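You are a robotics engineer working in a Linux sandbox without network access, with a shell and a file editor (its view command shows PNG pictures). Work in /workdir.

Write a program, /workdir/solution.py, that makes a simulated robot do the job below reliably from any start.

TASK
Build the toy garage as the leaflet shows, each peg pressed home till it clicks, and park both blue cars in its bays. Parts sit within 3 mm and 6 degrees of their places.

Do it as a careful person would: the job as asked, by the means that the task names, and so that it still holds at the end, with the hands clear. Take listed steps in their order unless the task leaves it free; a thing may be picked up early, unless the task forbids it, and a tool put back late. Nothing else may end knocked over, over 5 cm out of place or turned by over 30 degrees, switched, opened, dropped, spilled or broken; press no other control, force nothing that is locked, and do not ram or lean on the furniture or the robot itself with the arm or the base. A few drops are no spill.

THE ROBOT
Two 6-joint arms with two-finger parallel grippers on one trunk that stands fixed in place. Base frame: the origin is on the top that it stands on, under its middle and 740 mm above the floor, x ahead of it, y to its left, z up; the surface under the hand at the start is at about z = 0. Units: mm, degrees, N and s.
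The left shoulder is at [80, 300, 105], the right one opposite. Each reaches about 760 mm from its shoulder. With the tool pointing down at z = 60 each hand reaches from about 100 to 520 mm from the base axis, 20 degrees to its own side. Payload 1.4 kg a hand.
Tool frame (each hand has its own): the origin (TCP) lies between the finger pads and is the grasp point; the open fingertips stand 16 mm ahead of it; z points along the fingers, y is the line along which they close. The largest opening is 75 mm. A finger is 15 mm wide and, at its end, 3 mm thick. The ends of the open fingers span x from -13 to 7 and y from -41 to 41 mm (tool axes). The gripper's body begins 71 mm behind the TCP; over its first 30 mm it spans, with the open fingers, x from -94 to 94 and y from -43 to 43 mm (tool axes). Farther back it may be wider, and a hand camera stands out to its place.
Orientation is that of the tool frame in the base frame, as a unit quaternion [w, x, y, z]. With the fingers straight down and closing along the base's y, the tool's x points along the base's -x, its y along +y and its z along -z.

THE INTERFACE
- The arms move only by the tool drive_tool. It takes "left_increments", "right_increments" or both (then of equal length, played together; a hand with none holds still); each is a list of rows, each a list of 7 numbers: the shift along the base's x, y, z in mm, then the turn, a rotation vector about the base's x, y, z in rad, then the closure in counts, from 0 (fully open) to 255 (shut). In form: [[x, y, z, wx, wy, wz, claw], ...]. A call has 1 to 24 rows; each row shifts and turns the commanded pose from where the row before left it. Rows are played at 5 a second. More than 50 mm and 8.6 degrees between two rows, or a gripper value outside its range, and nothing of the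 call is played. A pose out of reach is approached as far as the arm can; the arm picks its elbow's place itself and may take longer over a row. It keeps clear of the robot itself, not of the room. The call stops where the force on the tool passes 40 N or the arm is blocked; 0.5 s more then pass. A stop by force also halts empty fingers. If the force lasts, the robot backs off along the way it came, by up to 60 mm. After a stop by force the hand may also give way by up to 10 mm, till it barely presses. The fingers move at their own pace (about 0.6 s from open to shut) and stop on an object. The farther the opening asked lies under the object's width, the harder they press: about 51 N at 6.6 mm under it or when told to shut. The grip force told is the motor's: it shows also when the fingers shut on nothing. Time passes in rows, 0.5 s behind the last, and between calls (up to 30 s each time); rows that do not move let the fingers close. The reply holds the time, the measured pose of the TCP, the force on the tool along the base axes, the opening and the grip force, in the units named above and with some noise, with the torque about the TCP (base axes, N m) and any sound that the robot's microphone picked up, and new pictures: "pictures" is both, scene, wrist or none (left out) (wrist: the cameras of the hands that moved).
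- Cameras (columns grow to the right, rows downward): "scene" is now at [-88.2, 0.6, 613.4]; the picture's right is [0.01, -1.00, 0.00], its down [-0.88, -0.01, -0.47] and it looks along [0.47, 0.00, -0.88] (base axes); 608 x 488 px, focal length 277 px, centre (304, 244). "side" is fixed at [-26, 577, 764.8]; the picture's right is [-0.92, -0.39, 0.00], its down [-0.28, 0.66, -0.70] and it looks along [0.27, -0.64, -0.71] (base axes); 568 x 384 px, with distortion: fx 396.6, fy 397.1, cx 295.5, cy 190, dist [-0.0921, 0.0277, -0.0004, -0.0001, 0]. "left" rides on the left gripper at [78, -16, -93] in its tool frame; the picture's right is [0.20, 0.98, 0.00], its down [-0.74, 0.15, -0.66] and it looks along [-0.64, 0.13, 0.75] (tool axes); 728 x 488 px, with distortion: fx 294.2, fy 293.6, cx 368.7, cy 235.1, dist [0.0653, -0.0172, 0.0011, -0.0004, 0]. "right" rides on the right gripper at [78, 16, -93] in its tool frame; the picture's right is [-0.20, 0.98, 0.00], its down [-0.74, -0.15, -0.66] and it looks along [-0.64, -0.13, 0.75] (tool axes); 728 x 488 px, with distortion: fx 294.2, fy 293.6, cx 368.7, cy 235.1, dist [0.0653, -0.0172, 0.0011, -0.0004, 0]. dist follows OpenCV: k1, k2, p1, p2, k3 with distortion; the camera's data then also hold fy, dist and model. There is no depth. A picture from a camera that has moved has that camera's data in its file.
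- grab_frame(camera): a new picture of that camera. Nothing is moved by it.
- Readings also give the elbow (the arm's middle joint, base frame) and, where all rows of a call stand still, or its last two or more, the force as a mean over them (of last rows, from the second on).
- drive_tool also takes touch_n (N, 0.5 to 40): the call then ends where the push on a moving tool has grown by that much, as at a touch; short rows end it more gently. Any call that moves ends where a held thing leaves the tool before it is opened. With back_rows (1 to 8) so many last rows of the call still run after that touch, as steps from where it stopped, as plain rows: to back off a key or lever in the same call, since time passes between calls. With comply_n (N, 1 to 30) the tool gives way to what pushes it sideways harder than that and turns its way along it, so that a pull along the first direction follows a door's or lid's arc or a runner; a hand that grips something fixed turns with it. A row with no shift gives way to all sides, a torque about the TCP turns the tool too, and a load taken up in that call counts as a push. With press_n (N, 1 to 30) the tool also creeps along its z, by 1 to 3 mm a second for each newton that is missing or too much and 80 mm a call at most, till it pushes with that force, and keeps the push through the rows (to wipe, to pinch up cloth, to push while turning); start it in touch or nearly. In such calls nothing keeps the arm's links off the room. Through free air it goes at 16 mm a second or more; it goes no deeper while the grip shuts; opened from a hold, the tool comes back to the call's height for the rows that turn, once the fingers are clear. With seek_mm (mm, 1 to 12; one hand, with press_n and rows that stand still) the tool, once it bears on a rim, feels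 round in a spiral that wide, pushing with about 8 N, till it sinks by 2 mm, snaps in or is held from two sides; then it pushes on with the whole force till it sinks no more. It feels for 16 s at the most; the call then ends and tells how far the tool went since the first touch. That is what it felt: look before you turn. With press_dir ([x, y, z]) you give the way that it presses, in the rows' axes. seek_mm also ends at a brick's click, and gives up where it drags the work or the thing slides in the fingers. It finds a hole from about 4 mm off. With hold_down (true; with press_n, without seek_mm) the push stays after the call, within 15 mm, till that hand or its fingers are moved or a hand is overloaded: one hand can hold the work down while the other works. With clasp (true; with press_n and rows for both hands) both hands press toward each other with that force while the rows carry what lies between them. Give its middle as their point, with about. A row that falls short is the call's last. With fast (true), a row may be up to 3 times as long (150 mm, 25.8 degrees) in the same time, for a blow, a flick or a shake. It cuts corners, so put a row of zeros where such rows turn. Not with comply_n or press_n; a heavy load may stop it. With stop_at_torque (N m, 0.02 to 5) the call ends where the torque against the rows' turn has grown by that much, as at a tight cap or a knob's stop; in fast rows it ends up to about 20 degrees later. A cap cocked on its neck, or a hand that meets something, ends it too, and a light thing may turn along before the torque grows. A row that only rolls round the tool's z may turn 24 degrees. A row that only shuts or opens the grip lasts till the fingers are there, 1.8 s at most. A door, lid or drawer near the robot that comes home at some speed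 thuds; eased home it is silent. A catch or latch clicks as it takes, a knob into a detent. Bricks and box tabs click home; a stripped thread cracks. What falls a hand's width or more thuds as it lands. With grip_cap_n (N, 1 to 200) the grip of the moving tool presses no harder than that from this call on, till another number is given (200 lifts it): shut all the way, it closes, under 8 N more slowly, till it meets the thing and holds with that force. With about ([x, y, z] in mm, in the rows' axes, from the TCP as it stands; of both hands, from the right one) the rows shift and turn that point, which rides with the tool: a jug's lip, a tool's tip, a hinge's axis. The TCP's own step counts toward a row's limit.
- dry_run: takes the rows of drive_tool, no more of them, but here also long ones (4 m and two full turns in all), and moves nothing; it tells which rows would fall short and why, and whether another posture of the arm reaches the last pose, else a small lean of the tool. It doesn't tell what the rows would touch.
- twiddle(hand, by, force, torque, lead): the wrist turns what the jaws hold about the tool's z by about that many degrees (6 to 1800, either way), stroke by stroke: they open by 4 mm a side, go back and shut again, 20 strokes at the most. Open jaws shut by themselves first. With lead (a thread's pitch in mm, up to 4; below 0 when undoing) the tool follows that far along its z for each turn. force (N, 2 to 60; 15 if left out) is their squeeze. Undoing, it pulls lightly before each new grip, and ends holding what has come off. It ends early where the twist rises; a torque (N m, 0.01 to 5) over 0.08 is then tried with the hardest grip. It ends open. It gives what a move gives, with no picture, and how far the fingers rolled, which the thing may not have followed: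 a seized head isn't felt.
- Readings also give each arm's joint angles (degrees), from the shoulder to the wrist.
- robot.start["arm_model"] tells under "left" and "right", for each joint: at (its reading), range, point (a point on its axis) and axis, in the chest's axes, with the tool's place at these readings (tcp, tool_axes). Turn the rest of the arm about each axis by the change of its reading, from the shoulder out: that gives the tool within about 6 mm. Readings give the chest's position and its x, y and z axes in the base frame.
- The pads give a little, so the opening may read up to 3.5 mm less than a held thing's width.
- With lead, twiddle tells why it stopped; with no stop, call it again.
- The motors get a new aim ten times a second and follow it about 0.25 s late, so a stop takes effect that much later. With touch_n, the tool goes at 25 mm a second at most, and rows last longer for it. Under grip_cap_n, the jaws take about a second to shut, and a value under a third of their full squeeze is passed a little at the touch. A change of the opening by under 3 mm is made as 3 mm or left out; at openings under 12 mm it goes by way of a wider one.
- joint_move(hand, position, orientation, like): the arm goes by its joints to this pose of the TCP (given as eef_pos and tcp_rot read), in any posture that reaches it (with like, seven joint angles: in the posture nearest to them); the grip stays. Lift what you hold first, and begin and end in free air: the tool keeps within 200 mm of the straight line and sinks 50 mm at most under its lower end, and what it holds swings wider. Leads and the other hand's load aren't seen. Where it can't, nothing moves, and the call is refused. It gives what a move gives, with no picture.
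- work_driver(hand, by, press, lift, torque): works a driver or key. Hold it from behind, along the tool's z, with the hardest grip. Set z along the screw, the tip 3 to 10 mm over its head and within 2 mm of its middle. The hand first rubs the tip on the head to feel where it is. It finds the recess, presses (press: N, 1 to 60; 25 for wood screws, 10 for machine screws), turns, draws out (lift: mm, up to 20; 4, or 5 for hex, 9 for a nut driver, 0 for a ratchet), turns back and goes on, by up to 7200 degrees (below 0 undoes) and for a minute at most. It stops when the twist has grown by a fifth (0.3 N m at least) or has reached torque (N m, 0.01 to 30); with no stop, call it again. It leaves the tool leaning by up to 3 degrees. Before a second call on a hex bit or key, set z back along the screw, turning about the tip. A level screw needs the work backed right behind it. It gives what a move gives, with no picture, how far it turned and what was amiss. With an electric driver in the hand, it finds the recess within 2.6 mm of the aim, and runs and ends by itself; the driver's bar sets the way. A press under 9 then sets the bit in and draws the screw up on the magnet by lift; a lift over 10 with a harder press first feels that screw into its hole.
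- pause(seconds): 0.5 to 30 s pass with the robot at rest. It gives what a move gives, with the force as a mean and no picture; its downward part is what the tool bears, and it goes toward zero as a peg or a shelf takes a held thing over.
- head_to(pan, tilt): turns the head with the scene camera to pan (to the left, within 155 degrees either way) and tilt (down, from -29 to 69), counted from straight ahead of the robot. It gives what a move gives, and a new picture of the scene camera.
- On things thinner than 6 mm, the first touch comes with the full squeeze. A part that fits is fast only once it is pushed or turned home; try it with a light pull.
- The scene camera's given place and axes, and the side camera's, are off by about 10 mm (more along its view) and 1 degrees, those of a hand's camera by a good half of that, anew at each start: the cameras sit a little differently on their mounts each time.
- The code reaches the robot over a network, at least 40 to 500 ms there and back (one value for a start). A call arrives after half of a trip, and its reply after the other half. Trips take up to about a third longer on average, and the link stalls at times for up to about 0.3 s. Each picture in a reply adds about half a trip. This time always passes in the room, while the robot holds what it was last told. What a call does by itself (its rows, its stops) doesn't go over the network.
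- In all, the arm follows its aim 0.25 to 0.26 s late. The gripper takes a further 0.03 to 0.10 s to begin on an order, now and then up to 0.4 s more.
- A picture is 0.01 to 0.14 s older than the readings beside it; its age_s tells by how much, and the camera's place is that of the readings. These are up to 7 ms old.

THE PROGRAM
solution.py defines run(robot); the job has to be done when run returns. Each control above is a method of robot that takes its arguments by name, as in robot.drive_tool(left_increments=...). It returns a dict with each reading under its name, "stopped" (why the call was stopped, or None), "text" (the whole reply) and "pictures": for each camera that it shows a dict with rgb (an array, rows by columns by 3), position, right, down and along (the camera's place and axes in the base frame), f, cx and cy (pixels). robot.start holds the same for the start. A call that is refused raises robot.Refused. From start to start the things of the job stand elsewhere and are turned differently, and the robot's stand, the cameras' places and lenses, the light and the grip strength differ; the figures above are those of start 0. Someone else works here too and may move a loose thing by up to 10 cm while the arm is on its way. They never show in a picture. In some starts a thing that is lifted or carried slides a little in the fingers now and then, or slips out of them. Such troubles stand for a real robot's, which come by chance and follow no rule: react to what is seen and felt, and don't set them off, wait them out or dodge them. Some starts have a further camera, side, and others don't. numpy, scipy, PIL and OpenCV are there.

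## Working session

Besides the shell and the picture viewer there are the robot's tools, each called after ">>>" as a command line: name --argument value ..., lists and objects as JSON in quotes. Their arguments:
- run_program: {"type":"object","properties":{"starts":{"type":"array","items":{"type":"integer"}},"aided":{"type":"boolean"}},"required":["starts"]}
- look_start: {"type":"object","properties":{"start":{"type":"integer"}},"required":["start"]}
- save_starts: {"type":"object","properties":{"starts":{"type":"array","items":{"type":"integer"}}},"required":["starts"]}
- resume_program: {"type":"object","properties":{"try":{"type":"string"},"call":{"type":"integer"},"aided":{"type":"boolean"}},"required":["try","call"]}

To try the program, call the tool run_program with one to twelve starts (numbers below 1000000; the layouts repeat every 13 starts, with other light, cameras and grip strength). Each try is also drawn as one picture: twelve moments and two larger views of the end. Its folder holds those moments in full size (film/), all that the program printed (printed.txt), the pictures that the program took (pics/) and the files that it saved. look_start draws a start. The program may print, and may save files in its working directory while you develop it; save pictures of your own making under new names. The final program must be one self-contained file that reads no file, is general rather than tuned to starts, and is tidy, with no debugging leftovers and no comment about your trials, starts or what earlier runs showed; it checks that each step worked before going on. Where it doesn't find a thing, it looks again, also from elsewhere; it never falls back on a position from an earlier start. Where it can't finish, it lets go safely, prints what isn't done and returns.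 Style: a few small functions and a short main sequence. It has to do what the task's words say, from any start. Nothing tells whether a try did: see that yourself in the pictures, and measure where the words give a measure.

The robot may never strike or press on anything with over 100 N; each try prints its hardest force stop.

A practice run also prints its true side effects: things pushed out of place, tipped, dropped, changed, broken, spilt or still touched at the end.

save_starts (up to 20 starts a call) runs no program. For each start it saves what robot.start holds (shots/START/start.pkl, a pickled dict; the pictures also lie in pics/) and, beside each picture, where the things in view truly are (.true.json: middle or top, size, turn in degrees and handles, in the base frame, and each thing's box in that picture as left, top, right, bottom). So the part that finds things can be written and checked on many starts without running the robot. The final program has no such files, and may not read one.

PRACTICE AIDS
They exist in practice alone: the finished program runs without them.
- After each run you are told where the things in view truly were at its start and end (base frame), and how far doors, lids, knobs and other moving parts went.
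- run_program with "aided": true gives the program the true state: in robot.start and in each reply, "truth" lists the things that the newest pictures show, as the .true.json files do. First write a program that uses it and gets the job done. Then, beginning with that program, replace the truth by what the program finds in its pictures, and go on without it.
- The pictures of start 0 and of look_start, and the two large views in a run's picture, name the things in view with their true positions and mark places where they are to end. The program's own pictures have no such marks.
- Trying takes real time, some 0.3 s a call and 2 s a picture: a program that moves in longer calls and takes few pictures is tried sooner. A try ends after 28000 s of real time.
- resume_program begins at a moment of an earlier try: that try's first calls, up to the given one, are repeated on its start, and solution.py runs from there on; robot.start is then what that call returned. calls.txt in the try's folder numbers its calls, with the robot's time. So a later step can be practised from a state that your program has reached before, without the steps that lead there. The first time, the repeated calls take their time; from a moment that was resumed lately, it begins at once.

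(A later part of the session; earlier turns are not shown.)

```bash
cd /workdir; cat src/a_geom.py src/b_parts.py src/c_arm.py
```

```text
"""Builds the toy garage as its leaflet shows, with two soft arms and their hand cameras."""
import copy

import cv2
import numpy as np
from scipy.spatial import ConvexHull
from scipy.spatial.transform import Rotation

X, Y, Z = 0, 1, 2
EYE = np.eye(4)


def dbg(*a): print(*a, flush=True)  #dbg
def dbg_drive(*a): pass  #dbg
def dbg_view(*a): pass  #dbg
def dbg_mark(*a): pass  #dbg
def dbg_state(*a): pass  #dbg
class Trouble(Exception):
    """A step did not work out."""


# ---------------------------------------------------------------- poses (4 x 4, mm and degrees, also in stacks)

def shift(x, y=0.0, z=0.0):
    pose = np.tile(EYE, np.broadcast(x, y, z).shape + (1, 1))
    pose[..., X, 3], pose[..., Y, 3], pose[..., Z, 3] = x, y, z
    return pose


def turn(axis, degrees):
    angle, i, j = np.radians(degrees), (axis + 1) % 3, (axis + 2) % 3
    pose = np.tile(EYE, np.shape(angle) + (1, 1))
    pose[..., i, i] = pose[..., j, j] = np.cos(angle)
    pose[..., j, i], pose[..., i, j] = np.sin(angle), -np.sin(angle)
    return pose


def twist(six):
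    """The pose given by a shift and a rotation vector."""
    six = np.asarray(six, float)
    pose = shift(six[..., 0], six[..., 1], six[..., 2])
    pose[..., :3, :3] = Rotation.from_rotvec(np.radians(six[..., 3:])).as_matrix()
    return pose


def rotvec(pose):
    return np.degrees(Rotation.from_matrix(pose[..., :3, :3]).as_rotvec())


def inv(pose):
    return np.linalg.inv(pose)


def apply(pose, points):
    points = np.asarray(points, float)
    moved = np.atleast_2d(points) @ np.swapaxes(pose[..., :3, :3], -1, -2) + pose[..., None, :3, 3]
    return moved[..., 0, :] if points.ndim == 1 else moved


def norm(vectors):
    return np.linalg.norm(vectors, axis=-1)


def unit(vectors):
    return vectors / (norm(vectors)[..., None] + 1e-12)


def adjoint(pose):
    """Maps a small twist in the axes of a pose to the same motion about the origin (turn in rad)."""
    rot, rad = pose[:3, :3], np.radians(1)
    return np.block([[rot, np.cross(pose[:3, 3], rot.T).T * rad], [np.zeros((3, 3)), rot * rad]])


def between(start, end, shares):
    """Poses on the straight way from start to end."""
    poses = twist(np.outer(shares, np.r_[0, 0, 0, rotvec(end @ inv(start))])) @ start
    poses[:, :3, 3] = start[:3, 3] + np.outer(shares, end[:3, 3] - start[:3, 3])
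    return poses


def raised(pose, height):
    return shift(0, 0, height) @ pose


def six(M): return np.r_[M[:3,3],rotvec(M)]  #dbg
# ---------------------------------------------------------------- the kit, as convex solids (origin: middle of the foot)

RED, ORANGE, YELLOW, GREEN, BLUE, BROWN, LIGHT, SLATE, DARK, GREY = range(10)
SIGHTS = unit(np.array([(np.cos(2.4 * k), np.sin(2.4 * k), np.tan(np.arcsin(k / 80))) for k in range(-79, 80)]))


def block(length, width, low, high, x=0, y=0):
    return [(x + i * length / 2, y + j * width / 2, z) for i in (-1, 1) for j in (-1, 1) for z in (low, high)]


def lathe(profile, x=0, y=0):
    return [(x + r * np.cos(a), y + r * np.sin(a), z) for r, z in profile for a in np.arange(16) * np.pi / 8]


def prism(side, width, y=0):
    return [(x, y + j * width / 2, z) for x, z in side for j in (-1, 1)]


def peg(length, width, low, high, x, y):
    return block(length, width, low, high - 2, x, y) + block(length - 2.2, width - 2.2, low, high, x, y), GREY, 0


def paint(length, width, z, x, y, colour=LIGHT):
    return block(length, width, z, z + 0.1, x, y), colour, 0


class Solids:
    """A union of convex bodies."""

    def __init__(self, bodies):
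        planes = [np.unique(ConvexHull(body).equations.round(5) + 0.0, axis=0) for body in bodies]
        self.first = np.cumsum([0] + [len(p) for p in planes[:-1]])
        self.planes = np.concatenate(planes).astype(np.float32)

    def distance(self, points):
        """How far the points lie outside, or less."""
        heights = points.astype(np.float32) @ self.planes[:, :3].T + self.planes[:, 3]
        return np.maximum.reduceat(heights, self.first, axis=-1).min(-1)

    def hides(self, points, eye):
        rate = (points - eye) @ self.planes[:, :3].T
        share = -(self.planes[:, :3] @ eye + self.planes[:, 3] + 0.05) / np.where(abs(rate) < 1e-9, 1e-9, rate)
        enters = np.maximum.reduceat(np.where(rate < 0, share, -9), self.first, axis=1)
        leaves = np.minimum.reduceat(np.where(rate < 0, 9, share), self.first, axis=1)
        return ((enters < leaves) & (enters < 0.999) & (leaves > 0)).any(1)


def edge_samples(corners, step):
    """Points along the edges of a convex body: place, direction and the two faces' normals."""
    hull, samples, walked = ConvexHull(corners), [], step / 2
    for i, neighbours in enumerate(hull.neighbors):
        for j in neighbours[neighbours > i]:
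            faces = hull.equations[[i, j], :3]
            if faces[0] @ faces[1] < 0.9999:
                a, b = hull.points[np.intersect1d(hull.simplices[i], hull.simplices[j])]
                length = norm(b - a)
                for s in np.arange(walked % step, length, step):
                    if length < 4 or 0.8 < s < length - 0.8:
                        samples.append([a + (b - a) * s / length, (b - a) / length, *faces])
                walked -= length
    return np.reshape(samples, (-1, 4, 3))


class Shape:
    """One kind of part.

    bodies: (corners, colour, radius of the edges); symmetry: turns about z that leave it as it is;
    rests: directions that can point down; key: a point within its first body;
    grips: (point, closing direction, width, cost); depths: (how far beyond the TCP that point may lie, cost);
    socket: where it takes its peg; step: spacing of the edge samples.
    """

    def __init__(self, name, bodies, key, grips=(), depths=((3, 0),), socket=(0, 0, 0), symmetry=1, rests=(), step=2.0):
        self.name, self.key, self.grips, self.depths, self.socket = name, np.array(key, float), grips, depths, socket
        self.turns = turn(Z, np.arange(symmetry) * 360 / symmetry)
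        thick = [np.ptp(corners, axis=0).min() > 0.2 for corners, _, _ in bodies]
        solid = [body for body, is_thick in zip(bodies, thick) if is_thick]
        self.solids = Solids([corners for corners, _, _ in solid])
        self.corners = np.concatenate([corners for corners, _, _ in solid])
        low, high = self.corners.min(0), self.corners.max(0)
        self.size, self.centre, self.tint = high - low, (low + high) / 2, bodies[0][1]
        self.radius = norm(self.corners - self.centre).max()
        self.box = np.array(block(*self.size[:2], 0, high[Z]))
        self.rests = [self.resting(down) for down in [(0, 0, -1), *rests]]
        samples = [edge_samples(b[0], step if is_thick else 2.5 * step) for b, is_thick in zip(bodies, thick)]
        body = np.repeat(np.arange(len(bodies)), [len(s) for s in samples])
        samples = np.concatenate(samples)
        keep = np.random.default_rng(0).permutation(np.flatnonzero(self.solids.distance(samples[:, 0]) > -0.2))
        self.points, self.along, self.face1, self.face2 = samples[keep].transpose(1, 0, 2)
        self.colour, self.bevel = (np.array([b[k] for b in bodies])[body[keep]] for k in (1, 2))
        self.painted = ~np.array(thick)[body[keep]]
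        self.outward = unit(self.face1 + self.face2)
        self.seam = np.zeros(len(keep), bool)
        for corners, colour, _ in solid:
            self.seam |= (self.colour == colour) & (Solids([corners]).distance(self.points + self.outward * 0.5) < 0.1)
        self.depth = np.array([min(w for w in np.ptp(b[0], axis=0) if w > 0.2) / 2 for b in bodies])[body[keep]]
        self.middles, self.tints = np.array([np.mean(b[0], 0) for b in bodies]), np.array([b[1] for b in bodies])
        self.stakes = np.array([np.ptp(b[0], axis=0)[:2].min() for b in bodies[1:]] + [0])[np.arange(len(bodies)) - 1]
        self.outlines = np.array([self.outline(sight) for sight in SIGHTS])

    def outline(self, sight):
        """The samples at which a colour ends, seen from that direction."""
        k = np.flatnonzero((self.face1 @ sight * (self.face2 @ sight) < 0) & ~self.seam & (self.colour != GREY))[:240]
        return np.resize(k[~self.solids.hides(self.points[k], self.centre + 1000 * sight)], 160)

    def resting(self, down):
        """The pose in which it rests on z = 0 with that direction down, its key point over the origin."""
        down = unit(np.array(down, float))
        axis = unit(np.cross(down, [0, 0, -1])) if abs(down[Z]) < 1 - 1e-6 else np.array([1, 0, 0])
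        pose = twist(np.r_[0, 0, 0, axis * np.degrees(np.arccos(-down[Z]))])
        key = apply(pose, self.key)
        return shift(-key[X], -key[Y], -apply(pose, self.corners)[:, Z].min()) @ pose


BOTH = (-1, 1)
ALONG, ACROSS, UPRIGHT = np.eye(3)
TIP = (11, 0.8)
WEDGE = [(-60.3, 0), (60.3, 0), (60.3, 5.7), (-60.3, 82)]
WHEEL = [(6.5 * np.cos(a), 6.5 + 6.5 * np.sin(a)) for a in np.arange(16) * np.pi / 8]
BASE_PEGS = [*[peg(10, 10, 14, 24, x, 68 * s) for x in (-122, 0) for s in BOTH],
             peg(11, 5, 14, 23, -85, 0), peg(11, 5, 14, 23, -37, 0), peg(24, 10, 14, 23, 45.4, 0)]
DECK_PEGS = [peg(5, 11, 6, 15, -62, 0), *[peg(7, 7, 6, 15, -62, 41 * s) for s in BOTH],
             *[peg(30, 3.5, 6, 14, 0, 73 * s) for s in BOTH]]

BASE = Shape('base', [(block(280, 170, 0, 14), SLATE, 1.5), paint(123.5, 34.4, 14, -69.7, 0), *BASE_PEGS,
                      *[paint(17.2, 3.7, 14, 29.45 * k - 120.3, 52.8 * s) for k in range(9) for s in BOTH]],
             key=(80, 0, 12), step=4)
DECK = Shape('deck', [(block(150, 164, 0, 6), GREEN, 1), (block(56, 10, 6, 21.7), LIGHT, 1), *DECK_PEGS,
                      *[(lathe([(4.7, 6), (4.7, 6.1)], 61 * i, 68 * j), GREY, 0) for i in BOTH for j in BOTH],
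                      *[paint(76, 1.4, 6, 0, 34 * i + 20.4 * j) for i in BOTH for j in BOTH],
                      *[paint(1.4, 42, 6, 37.65 * j, 34 * i) for i in BOTH for j in BOTH]],
             key=(52, 0, 5), grips=[((x, 0, 15), ACROSS, 10, abs(x) / 15) for x in (-18, 0, 18)], depths=[(10, 0)], step=4)
RAMP = Shape('ramp', [(prism([*WEDGE[:2], (60.3, 1), (-60.3, 75.5)], 47.6), ORANGE, 0),
                      *[(prism(WEDGE, 3, 22.5 * s), ORANGE, 0) for s in BOTH]],
             key=(-25, 0, 25), socket=(-30.7, 0, 0), depths=[(3, 0), (10, 0.3)], step=3,
             grips=[*[((x, 0, z), ACROSS, 48, cost) for x, z, cost in ((-30, 35, 0), (-45, 58, 0.5), (-18, 42, 0.2), (-3, 32, 0.5))],
                    *[((15, y, 16.5), unit(np.array([0.278, 0, 0.96])), 46, 1) for y in (-6, 6)]],
             rests=[(0, 1, 0), (0, -1, 0), (-1, 0, 0), (76.3, 0, 120.6)])
PILLAR = Shape('pillar', [(block(18, 18, 0, 70), RED, 1), (lathe([(3.8, 70), (3.8, 80.6), (3.1, 82)]), RED, 0)],
               key=(0, 0, 35), grips=[((0, 0, z), way, 18, 0) for z in (20, 54) for way in (ALONG, ACROSS)],
               depths=[(3, 0), TIP], symmetry=4, rests=[(0, 1, 0)])
PUMP = Shape('pump', [(block(22.8, 15.9, 39, 45), RED, 1.8), (block(22, 15, 0, 39), LIGHT, 1.5),
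                      *[(block(3, 3.9, 14, 32, 12.1 * s), DARK, 1.2) for s in BOTH],
                      *[(block(14, 0.1, 24.8, 34, 0, 7.55 * s), DARK, 0) for s in BOTH]],
             key=(0, 0, 42), depths=[(3, 0), TIP, (16, 2.5)], symmetry=2,
             grips=[((0, 0, 31), ACROSS, 16, 0), ((0, 0, 11), ACROSS, 15, 0.3), ((0, 0, 41), ALONG, 23, 0.5),
                    ((0, 0, 6), ALONG, 22, 0.3), ((0, 0, 23), ALONG, 27, 1), ((0, 0, 22.5), UPRIGHT, 45, 1)],
             rests=[(0, 1, -0.01), (1, 0, -0.17), (0, 0, 1)], step=1.5)
LAMP = Shape('lamp', [(block(13.8, 13.8, 0, 18), DARK, 0.7), (lathe([(3.8, 18), (2.9, 52.4)]), DARK, 0),
                      (lathe([(4.1, 52.4), (7.55, 57.6), (7.55, 63.5), (3.1, 67.5)]), LIGHT, 0)],
             key=(0, 0, 9), depths=[(9, 0), (12, 0.3)], symmetry=4, rests=[(0, 1, -0.01)], step=1.5,
             grips=[((0, 0, z), way, width, cost) for z, width, cost in ((12, 14, 0), (60, 15, 3)) for way in (ALONG, ACROSS)])
SIGN = Shape('sign', [(block(4, 28, 35.2, 63), BLUE, 0.8), (block(13, 19, 0, 15.7), BLUE, 0.8),
                      (block(3.6, 5.8, 15.7, 35.2), GREY, 0)],
             key=(0, 10, 49), depths=[(9, 0), (12.5, 0.3)], symmetry=2, rests=[(1, 0, 0.095), (0, 1, -0.13)], step=1.5,
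             grips=[((0, 0, 10.5), ALONG, 13, 0), ((0, 0, 10.5), ACROSS, 19, 0.3), ((0, 0, 50), ALONG, 4, 1),
                    ((0, 0, 50), ACROSS, 28, 2)])
RAIL = Shape('railing', [(block(40, 9, 0, 11), YELLOW, 0.5), (block(90, 8.6, 19.2, 24), YELLOW, 0.5),
                         *[(block(6, 8.6, 11, 19.2, 14 * s), YELLOW, 0.5) for s in BOTH],
                         *[(block(6, 8.6, 0, 19.2, 42.1 * s), YELLOW, 0.5) for s in BOTH]],
             key=(0, 0, 5.5), depths=[(3, 0), (9, 0), (13, 0.5)], symmetry=2, rests=[(0, 1, 0), (0, 0, 1)],
             grips=[((0, 0, 14), ACROSS, 9, 0), *[((x, 0, 15), ACROSS, 9, 1) for x in (-40, 40)],
                    *[((x, 0, 12), UPRIGHT, 24, 0.5) for x in (-42, -14, 14, 42)]])
CAR = Shape('car', [(prism([(-33, 4), (33, 4), (33, 17), (-13.8, 17.4), (-33, 14)], 29.3), BLUE, 2),
                    (prism([(-11, 17), (25, 17), (13, 25), (-4, 25)], 23.8), DARK, 1),
                    (block(19, 25.2, 25, 26, 4.4), YELLOW, 0.4),
                    *[(prism([(x + 20.1 * i, z) for x, z in WHEEL], 4, 14 * j), DARK, 0.5) for i in BOTH for j in BOTH]],
            key=(-22, 0, 11), depths=[(8, 0), (14, 1)], rests=[(0, 1, 0), (0, -1, 0), (0, 0, 1)],
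            grips=[((0, 0, 11), ACROSS, 30, 0), *[((x, 0, 10), ACROSS, 32, 1) for x in (-21, 21)], ((4, 0, 15), UPRIGHT, 26, 2)])


def tray(length, width):
    return Shape('tray', [(block(length - 6, width - 6, 0, 1), BROWN, 0),
                          *[(block(3, width - 6, 0, 10.5, s * (length - 3) / 2), BROWN, 1) for s in BOTH],
                          *[(block(length - 6, 3, 0, 10.5, 0, s * (width - 3) / 2), BROWN, 1) for s in BOTH]],
                 key=(0, 0, 0.5), step=10)


TRAYS = [tray(312, 254), tray(312, 220)]


class Part:
    """A thing whose place is given in the frame of its carrier: the table (None), an arm's tool or the base."""

    def __init__(self, shape, place):
        self.shape, self.place, self.carrier, self.source = shape, place, None, place[:3, 3]

    def attach(self, carrier):
        self.place, self.carrier = inv(carrier.pose) @ self.pose if carrier else self.pose, carrier

    @property
    def pose(self):
        return self.carrier.pose @ self.place if self.carrier else self.place

    @property
    def centre(self):
        return apply(self.pose, self.shape.centre)

    @property
    def lowest(self):
        return apply(self.pose, self.shape.corners)[:, Z].min()


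# ---------------------------------------------------------------- the arms

JOINT_AXES = (Z, Y, Y, Y, Z, X)
LINKS = [EYE, shift(20, 0, 105), shift(0, 0, 264) @ turn(Y, -90), shift(245, 0, 60), shift(74), EYE]
FLANGE = shift(166.3, 0, -44) @ turn(Y, 90)
JOINT_LOW, JOINT_HIGH = np.array([[-145, -85, 28, -85, -84, -114], [145, 112, 170, 85, 84, 114]])
LEAN = 20
BACKLASH = np.array([0.15, 0, 0, 0, 0, 0.1])
FRICTION = np.array([0.35, 1.0, 0.7, 0.85, 0.65, 0.65])  # how far a joint rests behind its command
STIFFNESS = np.array([80e3, 80e3, 80e3, 10e3, 10e3, 10e3])  # N mm per rad
JOINT_SETS = np.arange(64)[:, None] >> np.arange(6) & 1
CAMERA_TURN = {1: (-34.34, -27.99, 74.71), -1: (-29.5, -36.21, 96.8)}


def chain(root, q):
    """The frames of the six joints and of the tool."""
    frames = [root]
    for k, (link, axis) in enumerate(zip(LINKS, JOINT_AXES)):
        frames.append(frames[-1] @ link @ turn(axis, q[..., k]))
    return frames[1:] + [frames[-1] @ FLANGE]


def unchain(root, tool):
    """The joint angles for a pose of the tool; NaN where the arm is too short."""
    tool = inv(root) @ tool
    x, z = tool[..., :3, X], tool[..., :3, Z]
    wrist = tool[..., :3, 3] - 44 * x - 166.3 * z
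    swing = np.arctan2(wrist[..., Y], wrist[..., X])
    cos, sin = np.cos(swing), np.sin(swing)
    sideways = np.arcsin(np.clip(cos * z[..., Y] - sin * z[..., X], -1, 1))
    pitch = np.arctan2(-z[..., Z], cos * z[..., X] + sin * z[..., Y])
    out, up = norm(wrist[..., :2]) - 20 - 74 * np.cos(pitch), wrist[..., Z] - 105 + 74 * np.sin(pitch)
    forearm = np.hypot(245, 60)
    bend = (out ** 2 + up ** 2 - 264 ** 2 - forearm ** 2) / (2 * 264 * forearm)
    bend = np.arccos(np.where(abs(bend) <= 1, bend, np.nan))
    shoulder = np.arctan2(out, up) - np.arctan2(forearm * np.sin(bend), 264 + forearm * np.cos(bend))
    elbow = bend + np.arctan2(60, 245)
    across = np.stack([-sin * np.cos(pitch), cos * np.cos(pitch), 0 * pitch], -1)
    upward = np.stack([cos * np.sin(pitch), sin * np.sin(pitch), np.cos(pitch)], -1)
    roll = np.arctan2((np.cross(upward, z) * x).sum(-1), -(upward * x).sum(-1))
    return np.degrees(np.stack([swing, shoulder, elbow, pitch + np.pi / 2 - shoulder - elbow, sideways, roll], -1))


def slack_of(q):
    """Degrees left to the nearest joint limit; negative where there is no such posture."""
    return np.nan_to_num(np.minimum(q - JOINT_LOW, JOINT_HIGH - q), nan=-99).min(-1)


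def jacobian(frames, point):
    """The shift of a point on the tool and the tool's turn, per degree of each joint (joints in rows)."""
    axes = np.stack([frame[..., :3, axis] for frame, axis in zip(frames, JOINT_AXES)], -2)
    levers = point[..., None, :] - np.stack([frame[..., :3, 3] for frame in frames[:6]], -2)
    return np.concatenate([np.radians(np.cross(axes, levers)), axes], -1)


def strain(frames, point, force):
    """How far each joint's command has to lead, so that the point pushes with that force."""
    return np.degrees(np.degrees(jacobian(frames, point)[..., :3] @ force) / STIFFNESS)


class Arm:
    """One arm. Joint angles are those it reads; poses are true ones, as far as its errors are known.

    errors: the twist of its foot, the offsets of its joints and the twist of its camera about the TCP;
    drift: a further correction, which holds only near the present posture.
    """

    def __init__(self, robot, name, side):
        self.robot, self.name, self.side = robot, name, side
        self.foot = shift(60, 300 * side, 0)
        self.mount = twist([78, -16 * side, -93, *CAMERA_TURN[side]])
        self.errors, self.drift, self.sag, self.friction = np.zeros(18), EYE, np.zeros(6), FRICTION
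        self.claw, self.heard, self.lagging = 0, '', None
        self.load, self.grasp, self.leeway = None, EYE, 75
        self.take(robot.start)
        self.aim = self.q

    def take(self, reply):
        """Notes the readings of a reply."""
        a, s = reply[self.name + '_joint angles'], -self.side
        pose = chain(self.foot, np.array([s * a[0], a[1], a[3], a[4], s * (90 - a[5]), s * a[6]]))[-1]
        told = shift(*reply[self.name + '_eef_pos'])
        told[:3, :3] = Rotation.from_quat(np.roll(reply[self.name + '_tcp_rot'], -1)).as_matrix()
        told[:3, :3] = between(pose, told, [0.5])[0, :3, :3]
        self.q = unchain(self.foot, told)
        self.lagging = np.clip(self.q if self.lagging is None else self.lagging, self.q - BACKLASH, self.q + BACKLASH)
        self.gap, self.force = reply[self.name + '_gripper_width'], np.array(reply[self.name + '_ft_force'])
        self.picture = reply['pictures'].get(self.name)

    def frames(self, q):
        return chain(self.drift @ self.foot @ twist(self.errors[:6]), q + self.errors[6:12])

    def solve(self, tool, most_lean=0):
        """The joint angles for a pose. Where the wrist cannot bend so far, the tool leans out by up to so many degrees."""
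        root, lean = self.drift @ self.foot @ twist(self.errors[:6]), 0
        q = unchain(root, tool) - self.errors[6:12]
        for _ in range(3 if np.any(most_lean) else 0):
            lean = np.clip(lean + 0.7 * np.nan_to_num(q[..., 3] - JOINT_HIGH[3] + 1), 0, most_lean)
            swing, leaning = turn(Z, np.nan_to_num(q[..., 0])), tool.copy()
            leaning[..., :3, :3] = (swing @ turn(Y, -lean) @ inv(swing) @ tool)[..., :3, :3]
            q = unchain(root, leaning) - self.errors[6:12]
        return q

    @property
    def pose(self):
        return self.frames(self.lagging)[-1]

    @property
    def camera(self):
        """The camera's pose in the tool's frame."""
        return twist(self.errors[12:]) @ self.mount

    def spaced(self, postures, pace):
        """The way through the postures, in steps of at most pace mm."""
        way = [postures[0]]
        for q in postures[1:]:
            poses = chain(self.foot, np.linspace(way[-1], q, 9))[-1]
            far = norm(np.diff(poses[:, :3, 3], axis=0)).max() / pace
            turned = norm(rotvec(poses[1:] @ inv(poses[:-1]))).max() / min(7.5, pace / 4)
            way += list(np.linspace(way[-1], q, int(8 * max(far, turned)) + 2)[1:])
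        return np.array(way)

    def drive(self, aims=(), still=1, **options):
        """Takes the command through these joint angles, then rests for some rows."""
        way = self.spaced([self.aim, *np.clip(np.reshape(aims, (-1, 6)), JOINT_LOW - 2.7, JOINT_HIGH + 2.7)], 45)
        way = np.r_[way, np.tile(way[-1], (still, 1))]
        poses = chain(self.foot, way)[-1]
        steps = np.c_[np.diff(poses[:, :3, 3], axis=0), np.radians(rotvec(poses[1:] @ inv(poses[:-1])))]
        for k in range(0, len(steps), 24):
            rows = {self.name + '_increments': [[*map(float, step), int(self.claw)] for step in steps[k:k + 24]]}
            try:
                if np.ptp(way[k:k + 25], axis=0).max() > 3 and 'fall short' in self.robot.dry_run(**rows)['text']:
                    raise Trouble(f'the {self.name} arm cannot go that way')
                reply = self.robot.drive_tool(**rows, **options)
            except self.robot.Refused as refusal:
                raise Trouble(f'the {self.name} arm refuses: {refusal}')
            self.take(reply)
            self.heard += reply.get('heard', '')
            dbg_drive(self, rows, options, reply)  #dbg
            self.aim = self.q if reply['stopped'] else way[:k + 25][-1]
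            if reply['stopped']:
                raise Trouble(f'the {self.name} arm was stopped: {reply["stopped"]}')

    def learn(self, heading):
        """Notes how far the joints that have just run this way rest behind their command."""
        if norm(self.force) < 4:
            surprise = abs(heading) * (self.aim - self.q - self.sag - heading * self.friction)
            self.sag = self.sag + 0.4 * surprise
            self.friction = np.clip(self.friction + 0.1 * heading * surprise, 0.5 * FRICTION, 2 * FRICTION)

    def follow(self, postures, pace):
        """Moves through the postures, each joint's command leading by what its friction and load take."""
        way = self.spaced([self.lagging, *postures], pace)
        heading = np.clip(np.diff(way, axis=0) / 0.05, -1, 1)
        self.drive(way[1:] + self.sag + heading * (self.friction + BACKLASH), 2)
        self.learn(heading[-1] * (abs(way[-1] - way[-3:][0]) > 0.5))

    def line(self, tool, pace=12, must=True):
        """Moves straight to a pose, or, unless it must get there, as far toward it as the joints allow."""
        count = int(norm(tool[:3, 3] - self.pose[:3, 3]) / (0.9 * pace)) + 1
        way = self.solve(between(self.pose, tool, np.arange(1, count + 1) / count), LEAN)
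        way = way[np.minimum.accumulate(slack_of(way)) > -3]
        if must and len(way) < count:
            raise Trouble(f'the {self.name} arm cannot reach so far')
        if len(way):
            self.follow(way, pace)

    def settle(self, tool, point, allowed, slant=(0, 0), tries=3):
        """Works off what friction has left of a move, by those joints that spoil least when they jerk.

        allowed: how far the point (given in the tool's frame) and the turn may be off, along the world's axes;
        slant: the shift along x and y that may go with each mm of height.
        """
        gauge = np.diag(1 / np.array(allowed, float))
        gauge[Z, :2] = -np.divide(slant, allowed[:2])
        for _ in range(tries):
            here = apply(self.pose, point)
            miss = np.r_[apply(tool, point) - here, rotvec(tool @ inv(self.pose))] @ gauge
            slopes = jacobian(self.frames(self.lagging), here) @ gauge * JOINT_SETS[..., None]
            steps = np.linalg.solve(slopes @ slopes.swapaxes(1, 2) + 0.02 * np.eye(6), (slopes @ miss)[..., None])[..., 0]
            left = ((miss - (steps[:, None] @ slopes)[:, 0]) ** 2).sum(1) + 0.13 ** 2 * (slopes ** 2).sum((1, 2))
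            if left[0] < max(1, left.min() + 0.3):
                break
            step = steps[left.argmin()]
            heading = np.sign(step)
            step = step + (self.lagging - self.q + heading * BACKLASH) * abs(heading)
            lead, before = self.aim - self.q - self.sag, self.q
            taut = self.q + self.sag + heading * np.maximum(self.friction, heading * lead)
            self.drive([taut, taut + step], 3)
            self.learn(heading * (heading * (self.q - before) > 0.25))

    def relax(self):
        self.drive([self.q + self.sag])

    def open(self, gap):
        self.claw = np.clip(round(255 - gap * 3.37), 0, 255)
        self.drive()
```

```bash
cd /workdir; cat src/d_view.py src/e_find.py
```

```text
# ---------------------------------------------------------------- pictures

# The outline of a finger as the hand's camera sees it: up its outer front edge, down its inner back edge.
FINGER = np.array([(6.7, 23.3, -50), (6.8, 17.3, -36), (6.75, 10.2, -19), (6.7, 7.6, -12.8), (6.5, 6.9, -8.4),
                   (6.5, 5.4, 0), (6.7, 2.75, 13.8), (6.2, 2.05, 15.5), (5.8, 0, 14.8), (-4.4, 0, 14.7),
                   (-16.7, 0, 1.25), (-24.8, 0.55, -7.8), (-40.9, 1.65, -25.7), (-55.3, 2.65, -41.6)])


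def band(value, a, b, c, d):
    return np.clip(np.minimum((value - a) / (b - a), (d - value) / (d - c)), 0, 1)


def colour_maps(rgb):
    """How well each pixel goes with each of the kit's colours (0 to 255), whatever the light."""
    some = rgb[::4, ::4].reshape(-1, 3).astype(np.float32)
    pale = some[(some.min(1) > 0.7 * some.max(1)) & (some.max(1) > 120)]
    white = np.percentile(pale, 70, axis=0) if len(pale) > 300 else np.full(3, 200)
    smooth = cv2.GaussianBlur(rgb, (0, 0), 0.8).astype(np.float32) / white.astype(np.float32)
    hue, strength, value = cv2.split(cv2.cvtColor(smooth, cv2.COLOR_RGB2HSV))
    hue = np.where(hue > 320, hue - 360, hue)
    lit = band(value, 0.12, 0.22, 8, 9)
    maps = [band(hue, -30, -15, 11, 18) * band(strength, 0.3, 0.5, 2, 3) * lit,
            band(hue, 11, 17, 44, 52) * band(np.maximum(strength, 1.35 * strength * value), 0.52, 0.62, 8, 9) * lit,
            band(hue, 33, 39, 62, 75) * band(strength, 0.42, 0.56, 2, 3) * lit,
            band(hue, 105, 122, 147, 158) * band(strength, 0.2, 0.35, 2, 3) * lit,
            band(hue, 185, 198, 235, 255) * band(strength, 0.28, 0.45, 2, 3) * lit,
            band(hue, 12, 20, 42, 50) * band(strength, 0.17, 0.27, 0.62, 0.72) * lit,
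            band(value, 0.5, 0.78, 8, 9) * band(strength, -2, -1, 0.22, 0.33),
            band(value, 0.25, 0.38, 0.68, 0.88) * band(strength, -2, -1, 0.22, 0.32),
            band(value, -2, -1, 0.35, 0.6) * band(strength * value, -2, -1, 0.12, 0.2), 0 * hue]
    return np.stack([(255 * m).astype(np.uint8) for m in maps])


class View:
    """A picture with the place it was taken from.

    slack: the twist by which the tool was off its reckoned pose; free: how far each pixel sees past the robot.
    """

    def __init__(self, picture, arm=None, balls=None):
        self.rgb, self.arm = picture['rgb'], arm
        self.focal = np.array([picture['f'], picture.get('fy', picture['f'])], np.float32)
        self.middle = np.array([picture['cx'], picture['cy']], np.float32)
        self.distortion = np.array(picture.get('dist', np.zeros(5)), np.float32)
        self.colours = colour_maps(self.rgb)
        self.free = np.pad(np.full(np.subtract(self.rgb.shape[:2], 10), 2000, np.uint16), 5)
        if arm:
            self.q, self.gap, self.balls = arm.lagging, arm.gap, balls
            self.place()
            self.mask_robot()
        else:
            self.pose = shift(*picture['position'])
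            self.pose[:3, :3] = np.c_[picture['right'], picture['down'], picture['along']]

    def place(self, slack=(0, 0, 0, 0, 0, 0)):
        self.slack, self.tool = slack, self.arm.frames(self.q)[-1] @ twist(slack)
        self.pose = self.tool @ self.arm.camera

    def pixel(self, points):
        """Where points given in the camera's axes show."""
        depth = np.maximum(points[..., Z], 1)
        x, y = points[..., X] / depth, points[..., Y] / depth
        k1, k2, p1, p2, _ = self.distortion
        r = np.minimum(x * x + y * y, 3)
        gain = 1 + r * (k1 + r * k2) + 2 * (p1 * y + p2 * x)
        return np.stack([x * gain + p2 * r, y * gain + p1 * r], -1) * self.focal + self.middle

    def index(self, points):
        """Row and column for points in the camera's axes; what is out of view lands on the border."""
        pixels = self.pixel(points) + 0.5
        return (np.clip(pixels[..., 1], 0, self.free.shape[0] - 1).astype(np.int32),
                np.clip(pixels[..., 0], 0, self.free.shape[1] - 1).astype(np.int32))

    def shows(self, points):
        points = apply(inv(self.pose), points)
        return self.free[self.index(points)] > abs(points[..., Z])

    def covers(self, points):
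        """Whether points on the table are shown from steeply enough to tell what is there."""
        return self.shows(points) & (norm(points - self.pose[:3, 3]) < 1.75 * self.pose[Z, 3])

    def blank(self, points, value=0):
        """Marks the convex outline of points on the hand in the map of the free area."""
        pixels = self.pixel(apply(inv(self.arm.camera), points))
        outline = cv2.convexHull(np.clip(pixels, -3000, 3000).round().astype(np.int32))
        cv2.fillConvexPoly(self.free, outline, value)
        cv2.polylines(self.free, [outline], True, value, 5)

    def mask_robot(self):
        camera, middles = self.arm.camera, apply(inv(self.pose), self.balls[:, :3])
        self.free[:] = 2000
        for k in np.argsort(-middles[:, Z]):
            if middles[k, Z] > max(self.balls[k, 3] + 10, 0.5 * norm(middles[k])):
                cv2.circle(self.free, np.int32(self.pixel(middles[k])), int(
                    (self.balls[k, 3] + 2.5) * self.focal[0] * norm(middles[k]) / middles[k, Z] ** 2), int(middles[k, Z]), -1)
        root = np.array([(6.7, 3, -70), (6.7, 25, -70), (-65, 3, -55)])
        for side in (self.arm.side, -self.arm.side):
            for points in (FINGER[3:12], np.r_[FINGER[:4], FINGER[11:], [(6.7, 0.5, -8)], root]):
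                self.blank((points + [0, self.gap / 2, 0]) * [1, side, 1], 1)
            rows, columns = np.nonzero(self.free == 1)
            rays = (np.c_[columns, rows] - self.middle) / self.focal
            rays = np.c_[rays / (1 + self.distortion[0] * norm(rays)[:, None] ** 2), np.ones(len(rays))] @ camera[:3, :3].T
            to_front = (camera[X, 3] - 8) / np.maximum(-rays[:, X], 0.2)
            to_pad = (self.gap / 2 + 1.5 - side * camera[Y, 3]) / np.maximum(side * rays[:, Y], 0.01)
            self.free[rows, columns] = np.clip(np.maximum(to_front, to_pad * (side * camera[Y, 3] < self.gap / 2 - 3)), 2, 160)
        self.blank(block(100, 190, -75, -58, -42))
        cv2.rectangle(self.free, (0, 0), np.subtract(self.free.shape[::-1], 1), 0, 9)

    def sees(self, part):
        """The part's pose in the camera's axes."""
        return inv(self.arm.camera) @ part.place if self.arm and part.carrier is self.arm else inv(self.pose) @ part.pose

    def profiles(self, image, pixels, normals, steps):
        spots = (pixels[:, None] + normals[:, None] * steps[:, None]).astype(np.float32)
        return cv2.remap(image, spots[..., 0], spots[..., 1], cv2.INTER_LINEAR).astype(np.float32)

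    def edges(self, pixels, normals, colours, reach):
        """How far along its normal the edge lies for each sample, and how clear it is (0 to 1)."""
        steps, sideways = np.arange(-reach - 1.5, reach + 1.6, 0.5), normals @ [[0, -1], [1, 0]]
        shades = sum(self.profiles(self.rgb, pixels + k * sideways, normals, steps) for k in (-1, 0, 1)) / 3
        slope = norm(shades[:, 3:] - shades[:, :-3])
        fading = np.zeros_like(slope)
        for colour in np.unique(colours):
            own = self.profiles(self.colours[colour], pixels[colours == colour], normals[colours == colour], steps)
            fading[colours == colour] = (own[:, :-3] - own[:, 3:]) / 255
        steps, before, here, after = steps[1:-4] + 0.75, slope[:, :-2], slope[:, 1:-1], slope[:, 2:]
        merit = np.sqrt(here) * np.clip(1 + 4 * fading[:, 1:-1], 0, 2) * np.exp(-(steps / reach) ** 2)
        merit *= (here > before) & (here >= after) & (here > 7)
        best = np.arange(len(pixels)), merit.argmax(1)
        fine = 0.25 * (before - after)[best] / np.minimum((before - 2 * here + after)[best], -1e-3)
        return steps[best[1]] + np.clip(fine, -0.5, 0.5), np.minimum(1, here[best] / 45) * (merit[best] > 0)


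def visible_edges(view, part, others=()):
    """The part's edge samples that the view shows: points and directions in the camera's axes, pointing so
    that the part lies on their left; their colours; and how far to trust them (1 on a plain outline)."""
    shape, pose = part.shape, view.sees(part)
    eye = inv(pose)[:3, 3]
    sight = unit(eye - shape.points)
    facing1, facing2 = (shape.face1 * sight).sum(1), (shape.face2 * sight).sum(1)
    fold, outline = (shape.face1 * shape.face2).sum(1), facing1 * facing2 < 0
    across = unit(np.cross(shape.along, sight))
    flip = np.sign((across * shape.outward).sum(1))[:, None]
    bulge = np.where(outline[:, None], across * flip, shape.outward)
    points = apply(pose, shape.points + shape.bevel[:, None] * (bulge - (shape.face1 + shape.face2) / (1 + fold[:, None])))
    crease = (np.minimum(facing1, facing2) > 0.15) & (fold < 0.8) & ~shape.painted
    k = np.flatnonzero((outline | crease) & ~shape.seam & (view.free[view.index(points)] > abs(points[:, Z])))
    k = k[~shape.solids.hides(shape.points[k], eye)]
    for other in others:
        local = inv(view.sees(other))
        ray = unit(apply(pose, shape.centre))
        near = norm(np.cross(apply(view.sees(other), other.shape.centre), ray)) < other.shape.radius + shape.radius
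        if other is not part and near and len(k):
            k = k[~other.shape.solids.hides(apply(local, points[k]), local[:3, 3])]
    grazing = (np.maximum(facing1, facing2) < 0.22) & (fold < 0.8)
    trust = np.where(outline, np.where(grazing, 0.1, 1), 0.4)
    return points[k], (shape.along * flip)[k] @ pose[:3, :3].T, np.where(outline, shape.colour, GREY)[k], trust[k]


class Sighting:
    """The edges found in one view near where a part's edges are expected."""

    def __init__(self, view, part, others, reach):
        self.view, self.part, self.count = view, part, 0
        points, along, colours, trust = visible_edges(view, part, others)
        if len(points) >= 8:
            pixels = view.pixel(points)
            self.normals = unit(view.pixel(points + 0.1 * along) - pixels) @ [[0, 1], [-1, 0]]
            offsets, clear = view.edges(pixels, self.normals, colours, reach)
            self.points, self.found = apply(inv(view.sees(part)), points), pixels + self.normals * offsets[:, None]
            self.weights = clear * trust * min(1, 60 / len(points)) / 0.3 ** 2
            self.count, self.hits = (trust == 1).sum(), ((trust == 1) & (clear > 0) & (abs(offsets) < 1)).sum()

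    def equations(self, tolerance):
        """Misses in pixels, their weights, and their change with a motion of the part about the world's origin."""
        view = self.view
        points = apply(view.sees(self.part), self.points)
        misses = ((view.pixel(points) - self.found) * self.normals).sum(1)
        slopes = np.stack([((view.pixel(points + 0.01 * e) - self.found) * self.normals).sum(1) - misses
                           for e in np.eye(3)], 1) / 0.01 @ view.pose[:3, :3].T
        weights = self.weights / (1 + (misses / tolerance) ** 2) ** 1.5
        return misses, weights, np.c_[slopes, np.cross(apply(view.pose, points), slopes)]


SLACK = np.array([0.6, 0.6, 0.6, 0.15, 0.15, 0.15])
ARM_ERRORS = np.array([12, 12, 12, 1, 1, 0.01, 1.5, 1.5, 2, 4, 3, 4, 0.2, 0.2, 0.3, 0.15, 0.15, 0.15])


def adjust(views, doubts, others=(), reaches=(4, 2.5, 2), arms=(), slack=SLACK):
    """Fits parts, the views' slack and the errors of the given arms to the edges in the views.

    doubts gives each part's spread as a twist about its middle, in its carrier's axes.
    Returns for each part the share of its outline that was found, and the number of samples looked for.
    """
    blocks = {**{view: slack for view in views}, **doubts, **{arm: ARM_ERRORS for arm in arms}}
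    ends = np.cumsum([len(spread) for spread in blocks.values()])
    slot = {thing: np.arange(end - len(blocks[thing]), end) for thing, end in zip(blocks, ends)}
    prior = np.concatenate(list(blocks.values())).astype(float) ** -2
    state = np.concatenate([v.slack for v in views] + [np.zeros(6 * len(doubts))] + [arm.errors for arm in arms])
    first = {part: part.place for part in doubts}
    pivot = {part: shift(*apply(first[part], part.shape.centre)) for part in doubts}

    def motions(view, part):
        links = {}
        for moved in (thing for thing in (part, part.carrier) if thing in doubts):
            frame = view.tool if moved.carrier is view.arm else moved.pose @ inv(moved.place)
            links[moved] = adjoint(frame @ pivot[moved] @ shift(*state[slot[moved]][:3]))
        if part.carrier is not view.arm:
            links[view] = -adjoint(view.tool)
            if view.arm in arms:
                joints = [adjoint(f)[:, 3 + axis] for f, axis in zip(view.arm.frames(view.q), JOINT_AXES)]
                links[view.arm] = np.c_[-adjoint(view.arm.foot), -np.array(joints).T, links[view]]
        return np.concatenate([slot[thing] for thing in links]), np.hstack(list(links.values()))

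    for reach in reaches:
        sightings = [s for s in (Sighting(v, p, others, reach) for v in views for p in doubts) if s.count]
        for tolerance in (reach / 2, reach / 3, max(reach / 5, 0.5)):
            matrix, pull = np.diag(prior), prior * state
            for sighting in sightings:
                misses, weights, slopes = sighting.equations(tolerance)
                k, links = motions(sighting.view, sighting.part)
                matrix[np.ix_(k, k)] += links.T @ (slopes.T * weights @ slopes) @ links
                pull[k] += links.T @ (slopes.T * weights @ misses)
            state = state - np.linalg.solve(matrix, pull)
            for arm in arms:
                arm.errors = state[slot[arm]]
            for view in views:
                view.place(state[slot[view]])
            for part in doubts:
                part.place = pivot[part] @ twist(state[slot[part]]) @ inv(pivot[part]) @ first[part]
    tally = {part: np.sum([(s.hits, s.count) for s in sightings if s.part is part] + [(0, 0)], 0) for part in doubts}
    return {part: (hits / max(count, 1), count) for part, (hits, count) in tally.items()}


def find_camera(arm, views):
    """Finds how the camera sits on its mount, from the outline of the open fingers."""
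    along = np.concatenate([k + (np.arange(n) + 0.5) / n for k, n in enumerate([8, 8, 3, 3, 4, 5, 3, 3, 2, 4, 4, 6, 5])])
    sides = np.repeat(BOTH, len(along))[:, None]
    points, ahead = ((np.tile(np.stack([np.interp(t, range(len(FINGER)), c) for c in FINGER.T], 1), (2, 1))
                      + [0, views[0].gap / 2, 0]) * np.c_[sides ** 2, sides, sides ** 2] for t in (along, along + 0.01))
    lens, nominal, spread = views[0], arm.mount, np.array([8, 8, 8, 0.5, 0.5, 0.5])

    def project(six, what=points):
        return lens.pixel(apply(inv(nominal @ twist(six)), what))

    normals = unit(project(np.zeros(6), ahead) - project(np.zeros(6))) @ [[0, 1], [-1, 0]] * sides
    tries = np.mgrid[-14:15:2, -14:15:2, -24:25:3, :1, :1, :1].reshape(6, -1).T
    shade = np.clip(np.mean([view.rgb.max(2) for view in views], 0), 70, 130).astype(np.float32)
    spots = project(tries).astype(np.float32)
    outside, inside = (cv2.remap(shade, spots + np.float32(k * normals), None, cv2.INTER_LINEAR) for k in (4, -4))
    six = tries[(outside - inside).mean(1).argmax()].astype(float)
    for reach in (8, 6, 4, 3, 2, 2):
        pixels = project(six)
        offsets, clear = np.hstack([view.edges(pixels, normals, np.full(len(pixels), DARK), reach) for view in views])
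        slopes = np.tile(np.stack([((project(six + 0.01 * e) - pixels) * normals).sum(1) / 0.01 for e in np.eye(6)], 1),
                         (len(views), 1))
        change = np.zeros(6)
        for tolerance in (reach / 2, reach / 3, reach / 5):
            weighted = slopes.T * clear / (1 + ((slopes @ change - offsets) / tolerance) ** 2) ** 1.5
            change = np.linalg.solve(weighted @ slopes + np.diag(spread ** -2.0), weighted @ offsets - six / spread ** 2)
        six += change
    if ((abs(offsets) < 1) & (clear > 0)).mean() < 0.5:
        raise Trouble(f'the {arm.name} camera does not show its fingers')
    arm.mount = nominal @ twist(six)
    for view in views:
        view.place()
        view.mask_robot()


# ---------------------------------------------------------------- finding parts

def overlap(view, shape, poses, count, margin):
    """For poses in the camera's axes: how well the outline borders on its colours, and how much of it is in view."""
    rot, place = poses[:, :3, :3], poses[:, None, :3, 3]
    middle = apply(poses, shape.centre)
    sight = -(middle[:, None] @ rot)[:, 0]
    k = shape.outlines[(sight @ SIGHTS.T).argmax(1), :count]
    across = np.cross(shape.along[k], unit(sight)[:, None])
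    across /= np.copysign(np.maximum(norm(across), 0.2), (across * shape.outward[k]).sum(-1))[..., None]
    points, across = (v @ np.swapaxes(rot, 1, 2) for v in (shape.points[k], across))
    margin = np.maximum(margin, 1.6 * middle[:, Z:] / view.focal[0])
    inner = view.index(points + place - across * np.minimum(margin, shape.depth[k])[..., None])
    outer = view.index(points + place + across * margin[..., None])
    fit = view.colours[(shape.colour[k], *inner)] / 255 * (1 - view.colours[(shape.colour[k], *outer)] / 400)
    weight = (view.free[inner] > middle[:, Z:]) * (200 / np.maximum(norm(middle), 200)[:, None]) ** 2 / count
    return np.array([(fit * weight).sum(1), weight.sum(1)])


def match(views, shape, poses, count, margin):
    """How well the shape fits the views in each of these poses (0 to 1)."""
    sums, keys = np.zeros((2, len(poses))), apply(poses, shape.key)
    for view in views:
        k = np.flatnonzero(view.covers(keys) if count < 50 else np.ones(len(poses)))
        for some in np.array_split(k, len(k) * count // 60000 + 1) if len(k) else ():
            sums[:, some] += overlap(view, shape, inv(view.pose) @ poses[some], count, margin)
    return sums[0] / (sums[1] + 0.02)


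def copies(views):
    return [copy.copy(view) for view in views]


def facing(views, part, most=4):
    """The views that show the part best."""
    points = apply(part.pose, part.shape.points[:40])
    merits = [view.shows(points).mean() / norm(view.pose[:3, 3] - part.centre) ** 2 for view in views]
    return [views[k] for k in np.argsort(merits)[::-1][:most] if merits[k] > 0.1 * max(merits)]


def climb(score, spread, margins, count=120):
    """The twist of about that spread with the best score(twists as poses, margin), by ever narrower sampling."""
    rng, mean, scatter = np.random.default_rng(0), np.zeros(6), np.diag(np.square(spread))
    for margin in margins:
        tries = rng.multivariate_normal(mean, scatter, count)
        tries[0] = mean
        best = tries[np.argsort(-score(twist(tries), margin))[:count // 8]]
        mean, scatter = best.mean(0), 0.25 * scatter + 0.75 * np.cov(best.T)
    return mean


def align(view, parts, spread):
    """Corrects a view's pose roughly, by the parts that it shows. Returns how well they fit then."""
    pivot = shift(*np.mean([part.centre for part in parts], 0))

    def score(moves, margin):
        fit, seen = sum(overlap(view, p.shape, inv(pivot @ moves @ inv(pivot) @ view.pose) @ p.pose, 160 // len(parts),
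                                margin) * p.shape.radius for p in parts)
        return fit / (seen + 3)

    move = twist(climb(score, spread, np.geomspace(max(spread[X], 2), 1.5, 14), 320))
    fit = score(move[None], 1.5)[0]
    slack = inv(view.arm.frames(view.q)[-1]) @ pivot @ move @ inv(pivot) @ view.tool
    view.place(np.r_[slack[:3, 3], rotvec(slack)])
    return fit


def snap(views, part, spread, margin):
    """Moves a part roughly onto its colours in the views."""
    pivot = shift(*apply(part.place, part.shape.centre))
    frame, local = part.pose @ inv(part.place) @ pivot, inv(pivot) @ part.place
    move = climb(lambda moves, width: match(views, part.shape, frame @ moves @ local, 80, width),
                 spread, np.geomspace(margin, 1.2, 7), 56)
    part.place = pivot @ twist(move) @ local


def votes(views, colour, points):
    """How many views show that colour at each of the points, and how many show it at all."""
    tinted, seen = np.zeros(len(points)), np.full(len(points), 0.1)
    for view in views:
        shown = view.covers(points)
        tinted += view.colours[colour][view.index(apply(inv(view.pose), points))] / 255 * shown
        seen += shown
    return tinted, seen


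def candidates(views, shape, low, high, floor, taken=(), most=6):
    """The likeliest parts of a kind that rest at that height, between two corners (x, y), with their scores."""
    step = max(2.5, shape.radius / 14)
    cells = np.mgrid[low[X]:high[X]:step, low[Y]:high[Y]:step, floor:floor + 1].reshape(3, -1).T
    poses = []
    for rest in shape.rests:
        keys = cells + apply(rest, shape.key)
        tinted, seen = votes(views, shape.tint, keys)
        k = np.flatnonzero(tinted / seen > 0.5)
        for part in taken:
            k = k[part.shape.solids.distance(apply(inv(part.pose), keys[k])) > 2]
        k = k[np.argsort(-(tinted / (seen + 1))[k])[:2500]]
        upright = abs(rest[Z, Z]) > 0.999
        yaws = np.arange(0, 360 / (len(shape.turns) if upright else 1), np.clip(350 / shape.radius, 4, 12))
        poses.append((shift(*cells[k].T)[:, None] @ turn(Z, yaws) @ rest).reshape(-1, 4, 4))
    poses, found = np.concatenate(poses), []
    for count, kept in ((10, 3000), (40, 500)):
        poses = poses[np.argsort(-match(views, shape, poses, count, step))[:kept]] if len(poses) else poses
    while len(poses) and len(found) < most:
        part = Part(shape, poses[0])
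        near = facing(views, part)
        snap(near, part, [step, step, step * 0.7, 0, 0, 5], step)
        found.append((match(near, shape, part.pose[None], 160, 1.2)[0], part))
        poses = poses[distance_between(shape, poses[0], poses) > 3 * step + 2]
    return sorted(found, key=lambda pair: -pair[0])


def right_way_round(views, part):
    """Turns a plate that looks nearly alike both ways so that its pegs and paint lie where the views show them."""
    def agreement(pose):
        total, spots = 0, apply(pose, part.shape.middles)
        for view in views:
            shades = view.colours[(slice(None), *view.index(apply(inv(view.pose), spots)))] / 255
            shades[GREY] = 1 - shades[part.shape.tint]
            total += ((shades[part.shape.tints, range(len(spots))] - 0.5) * view.shows(spots) * part.shape.stakes).sum()
        return total

    part.place = max(part.place, part.place @ turn(Z, 180), key=agreement)


def distance_between(shape, pose, others):
    """How far a corner of the part moves at most from the pose to the others, as far as one can tell."""
    return np.min([norm(apply(others, shape.box) - apply(pose @ same, shape.box)).max(-1) for same in shape.turns], 0)
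```

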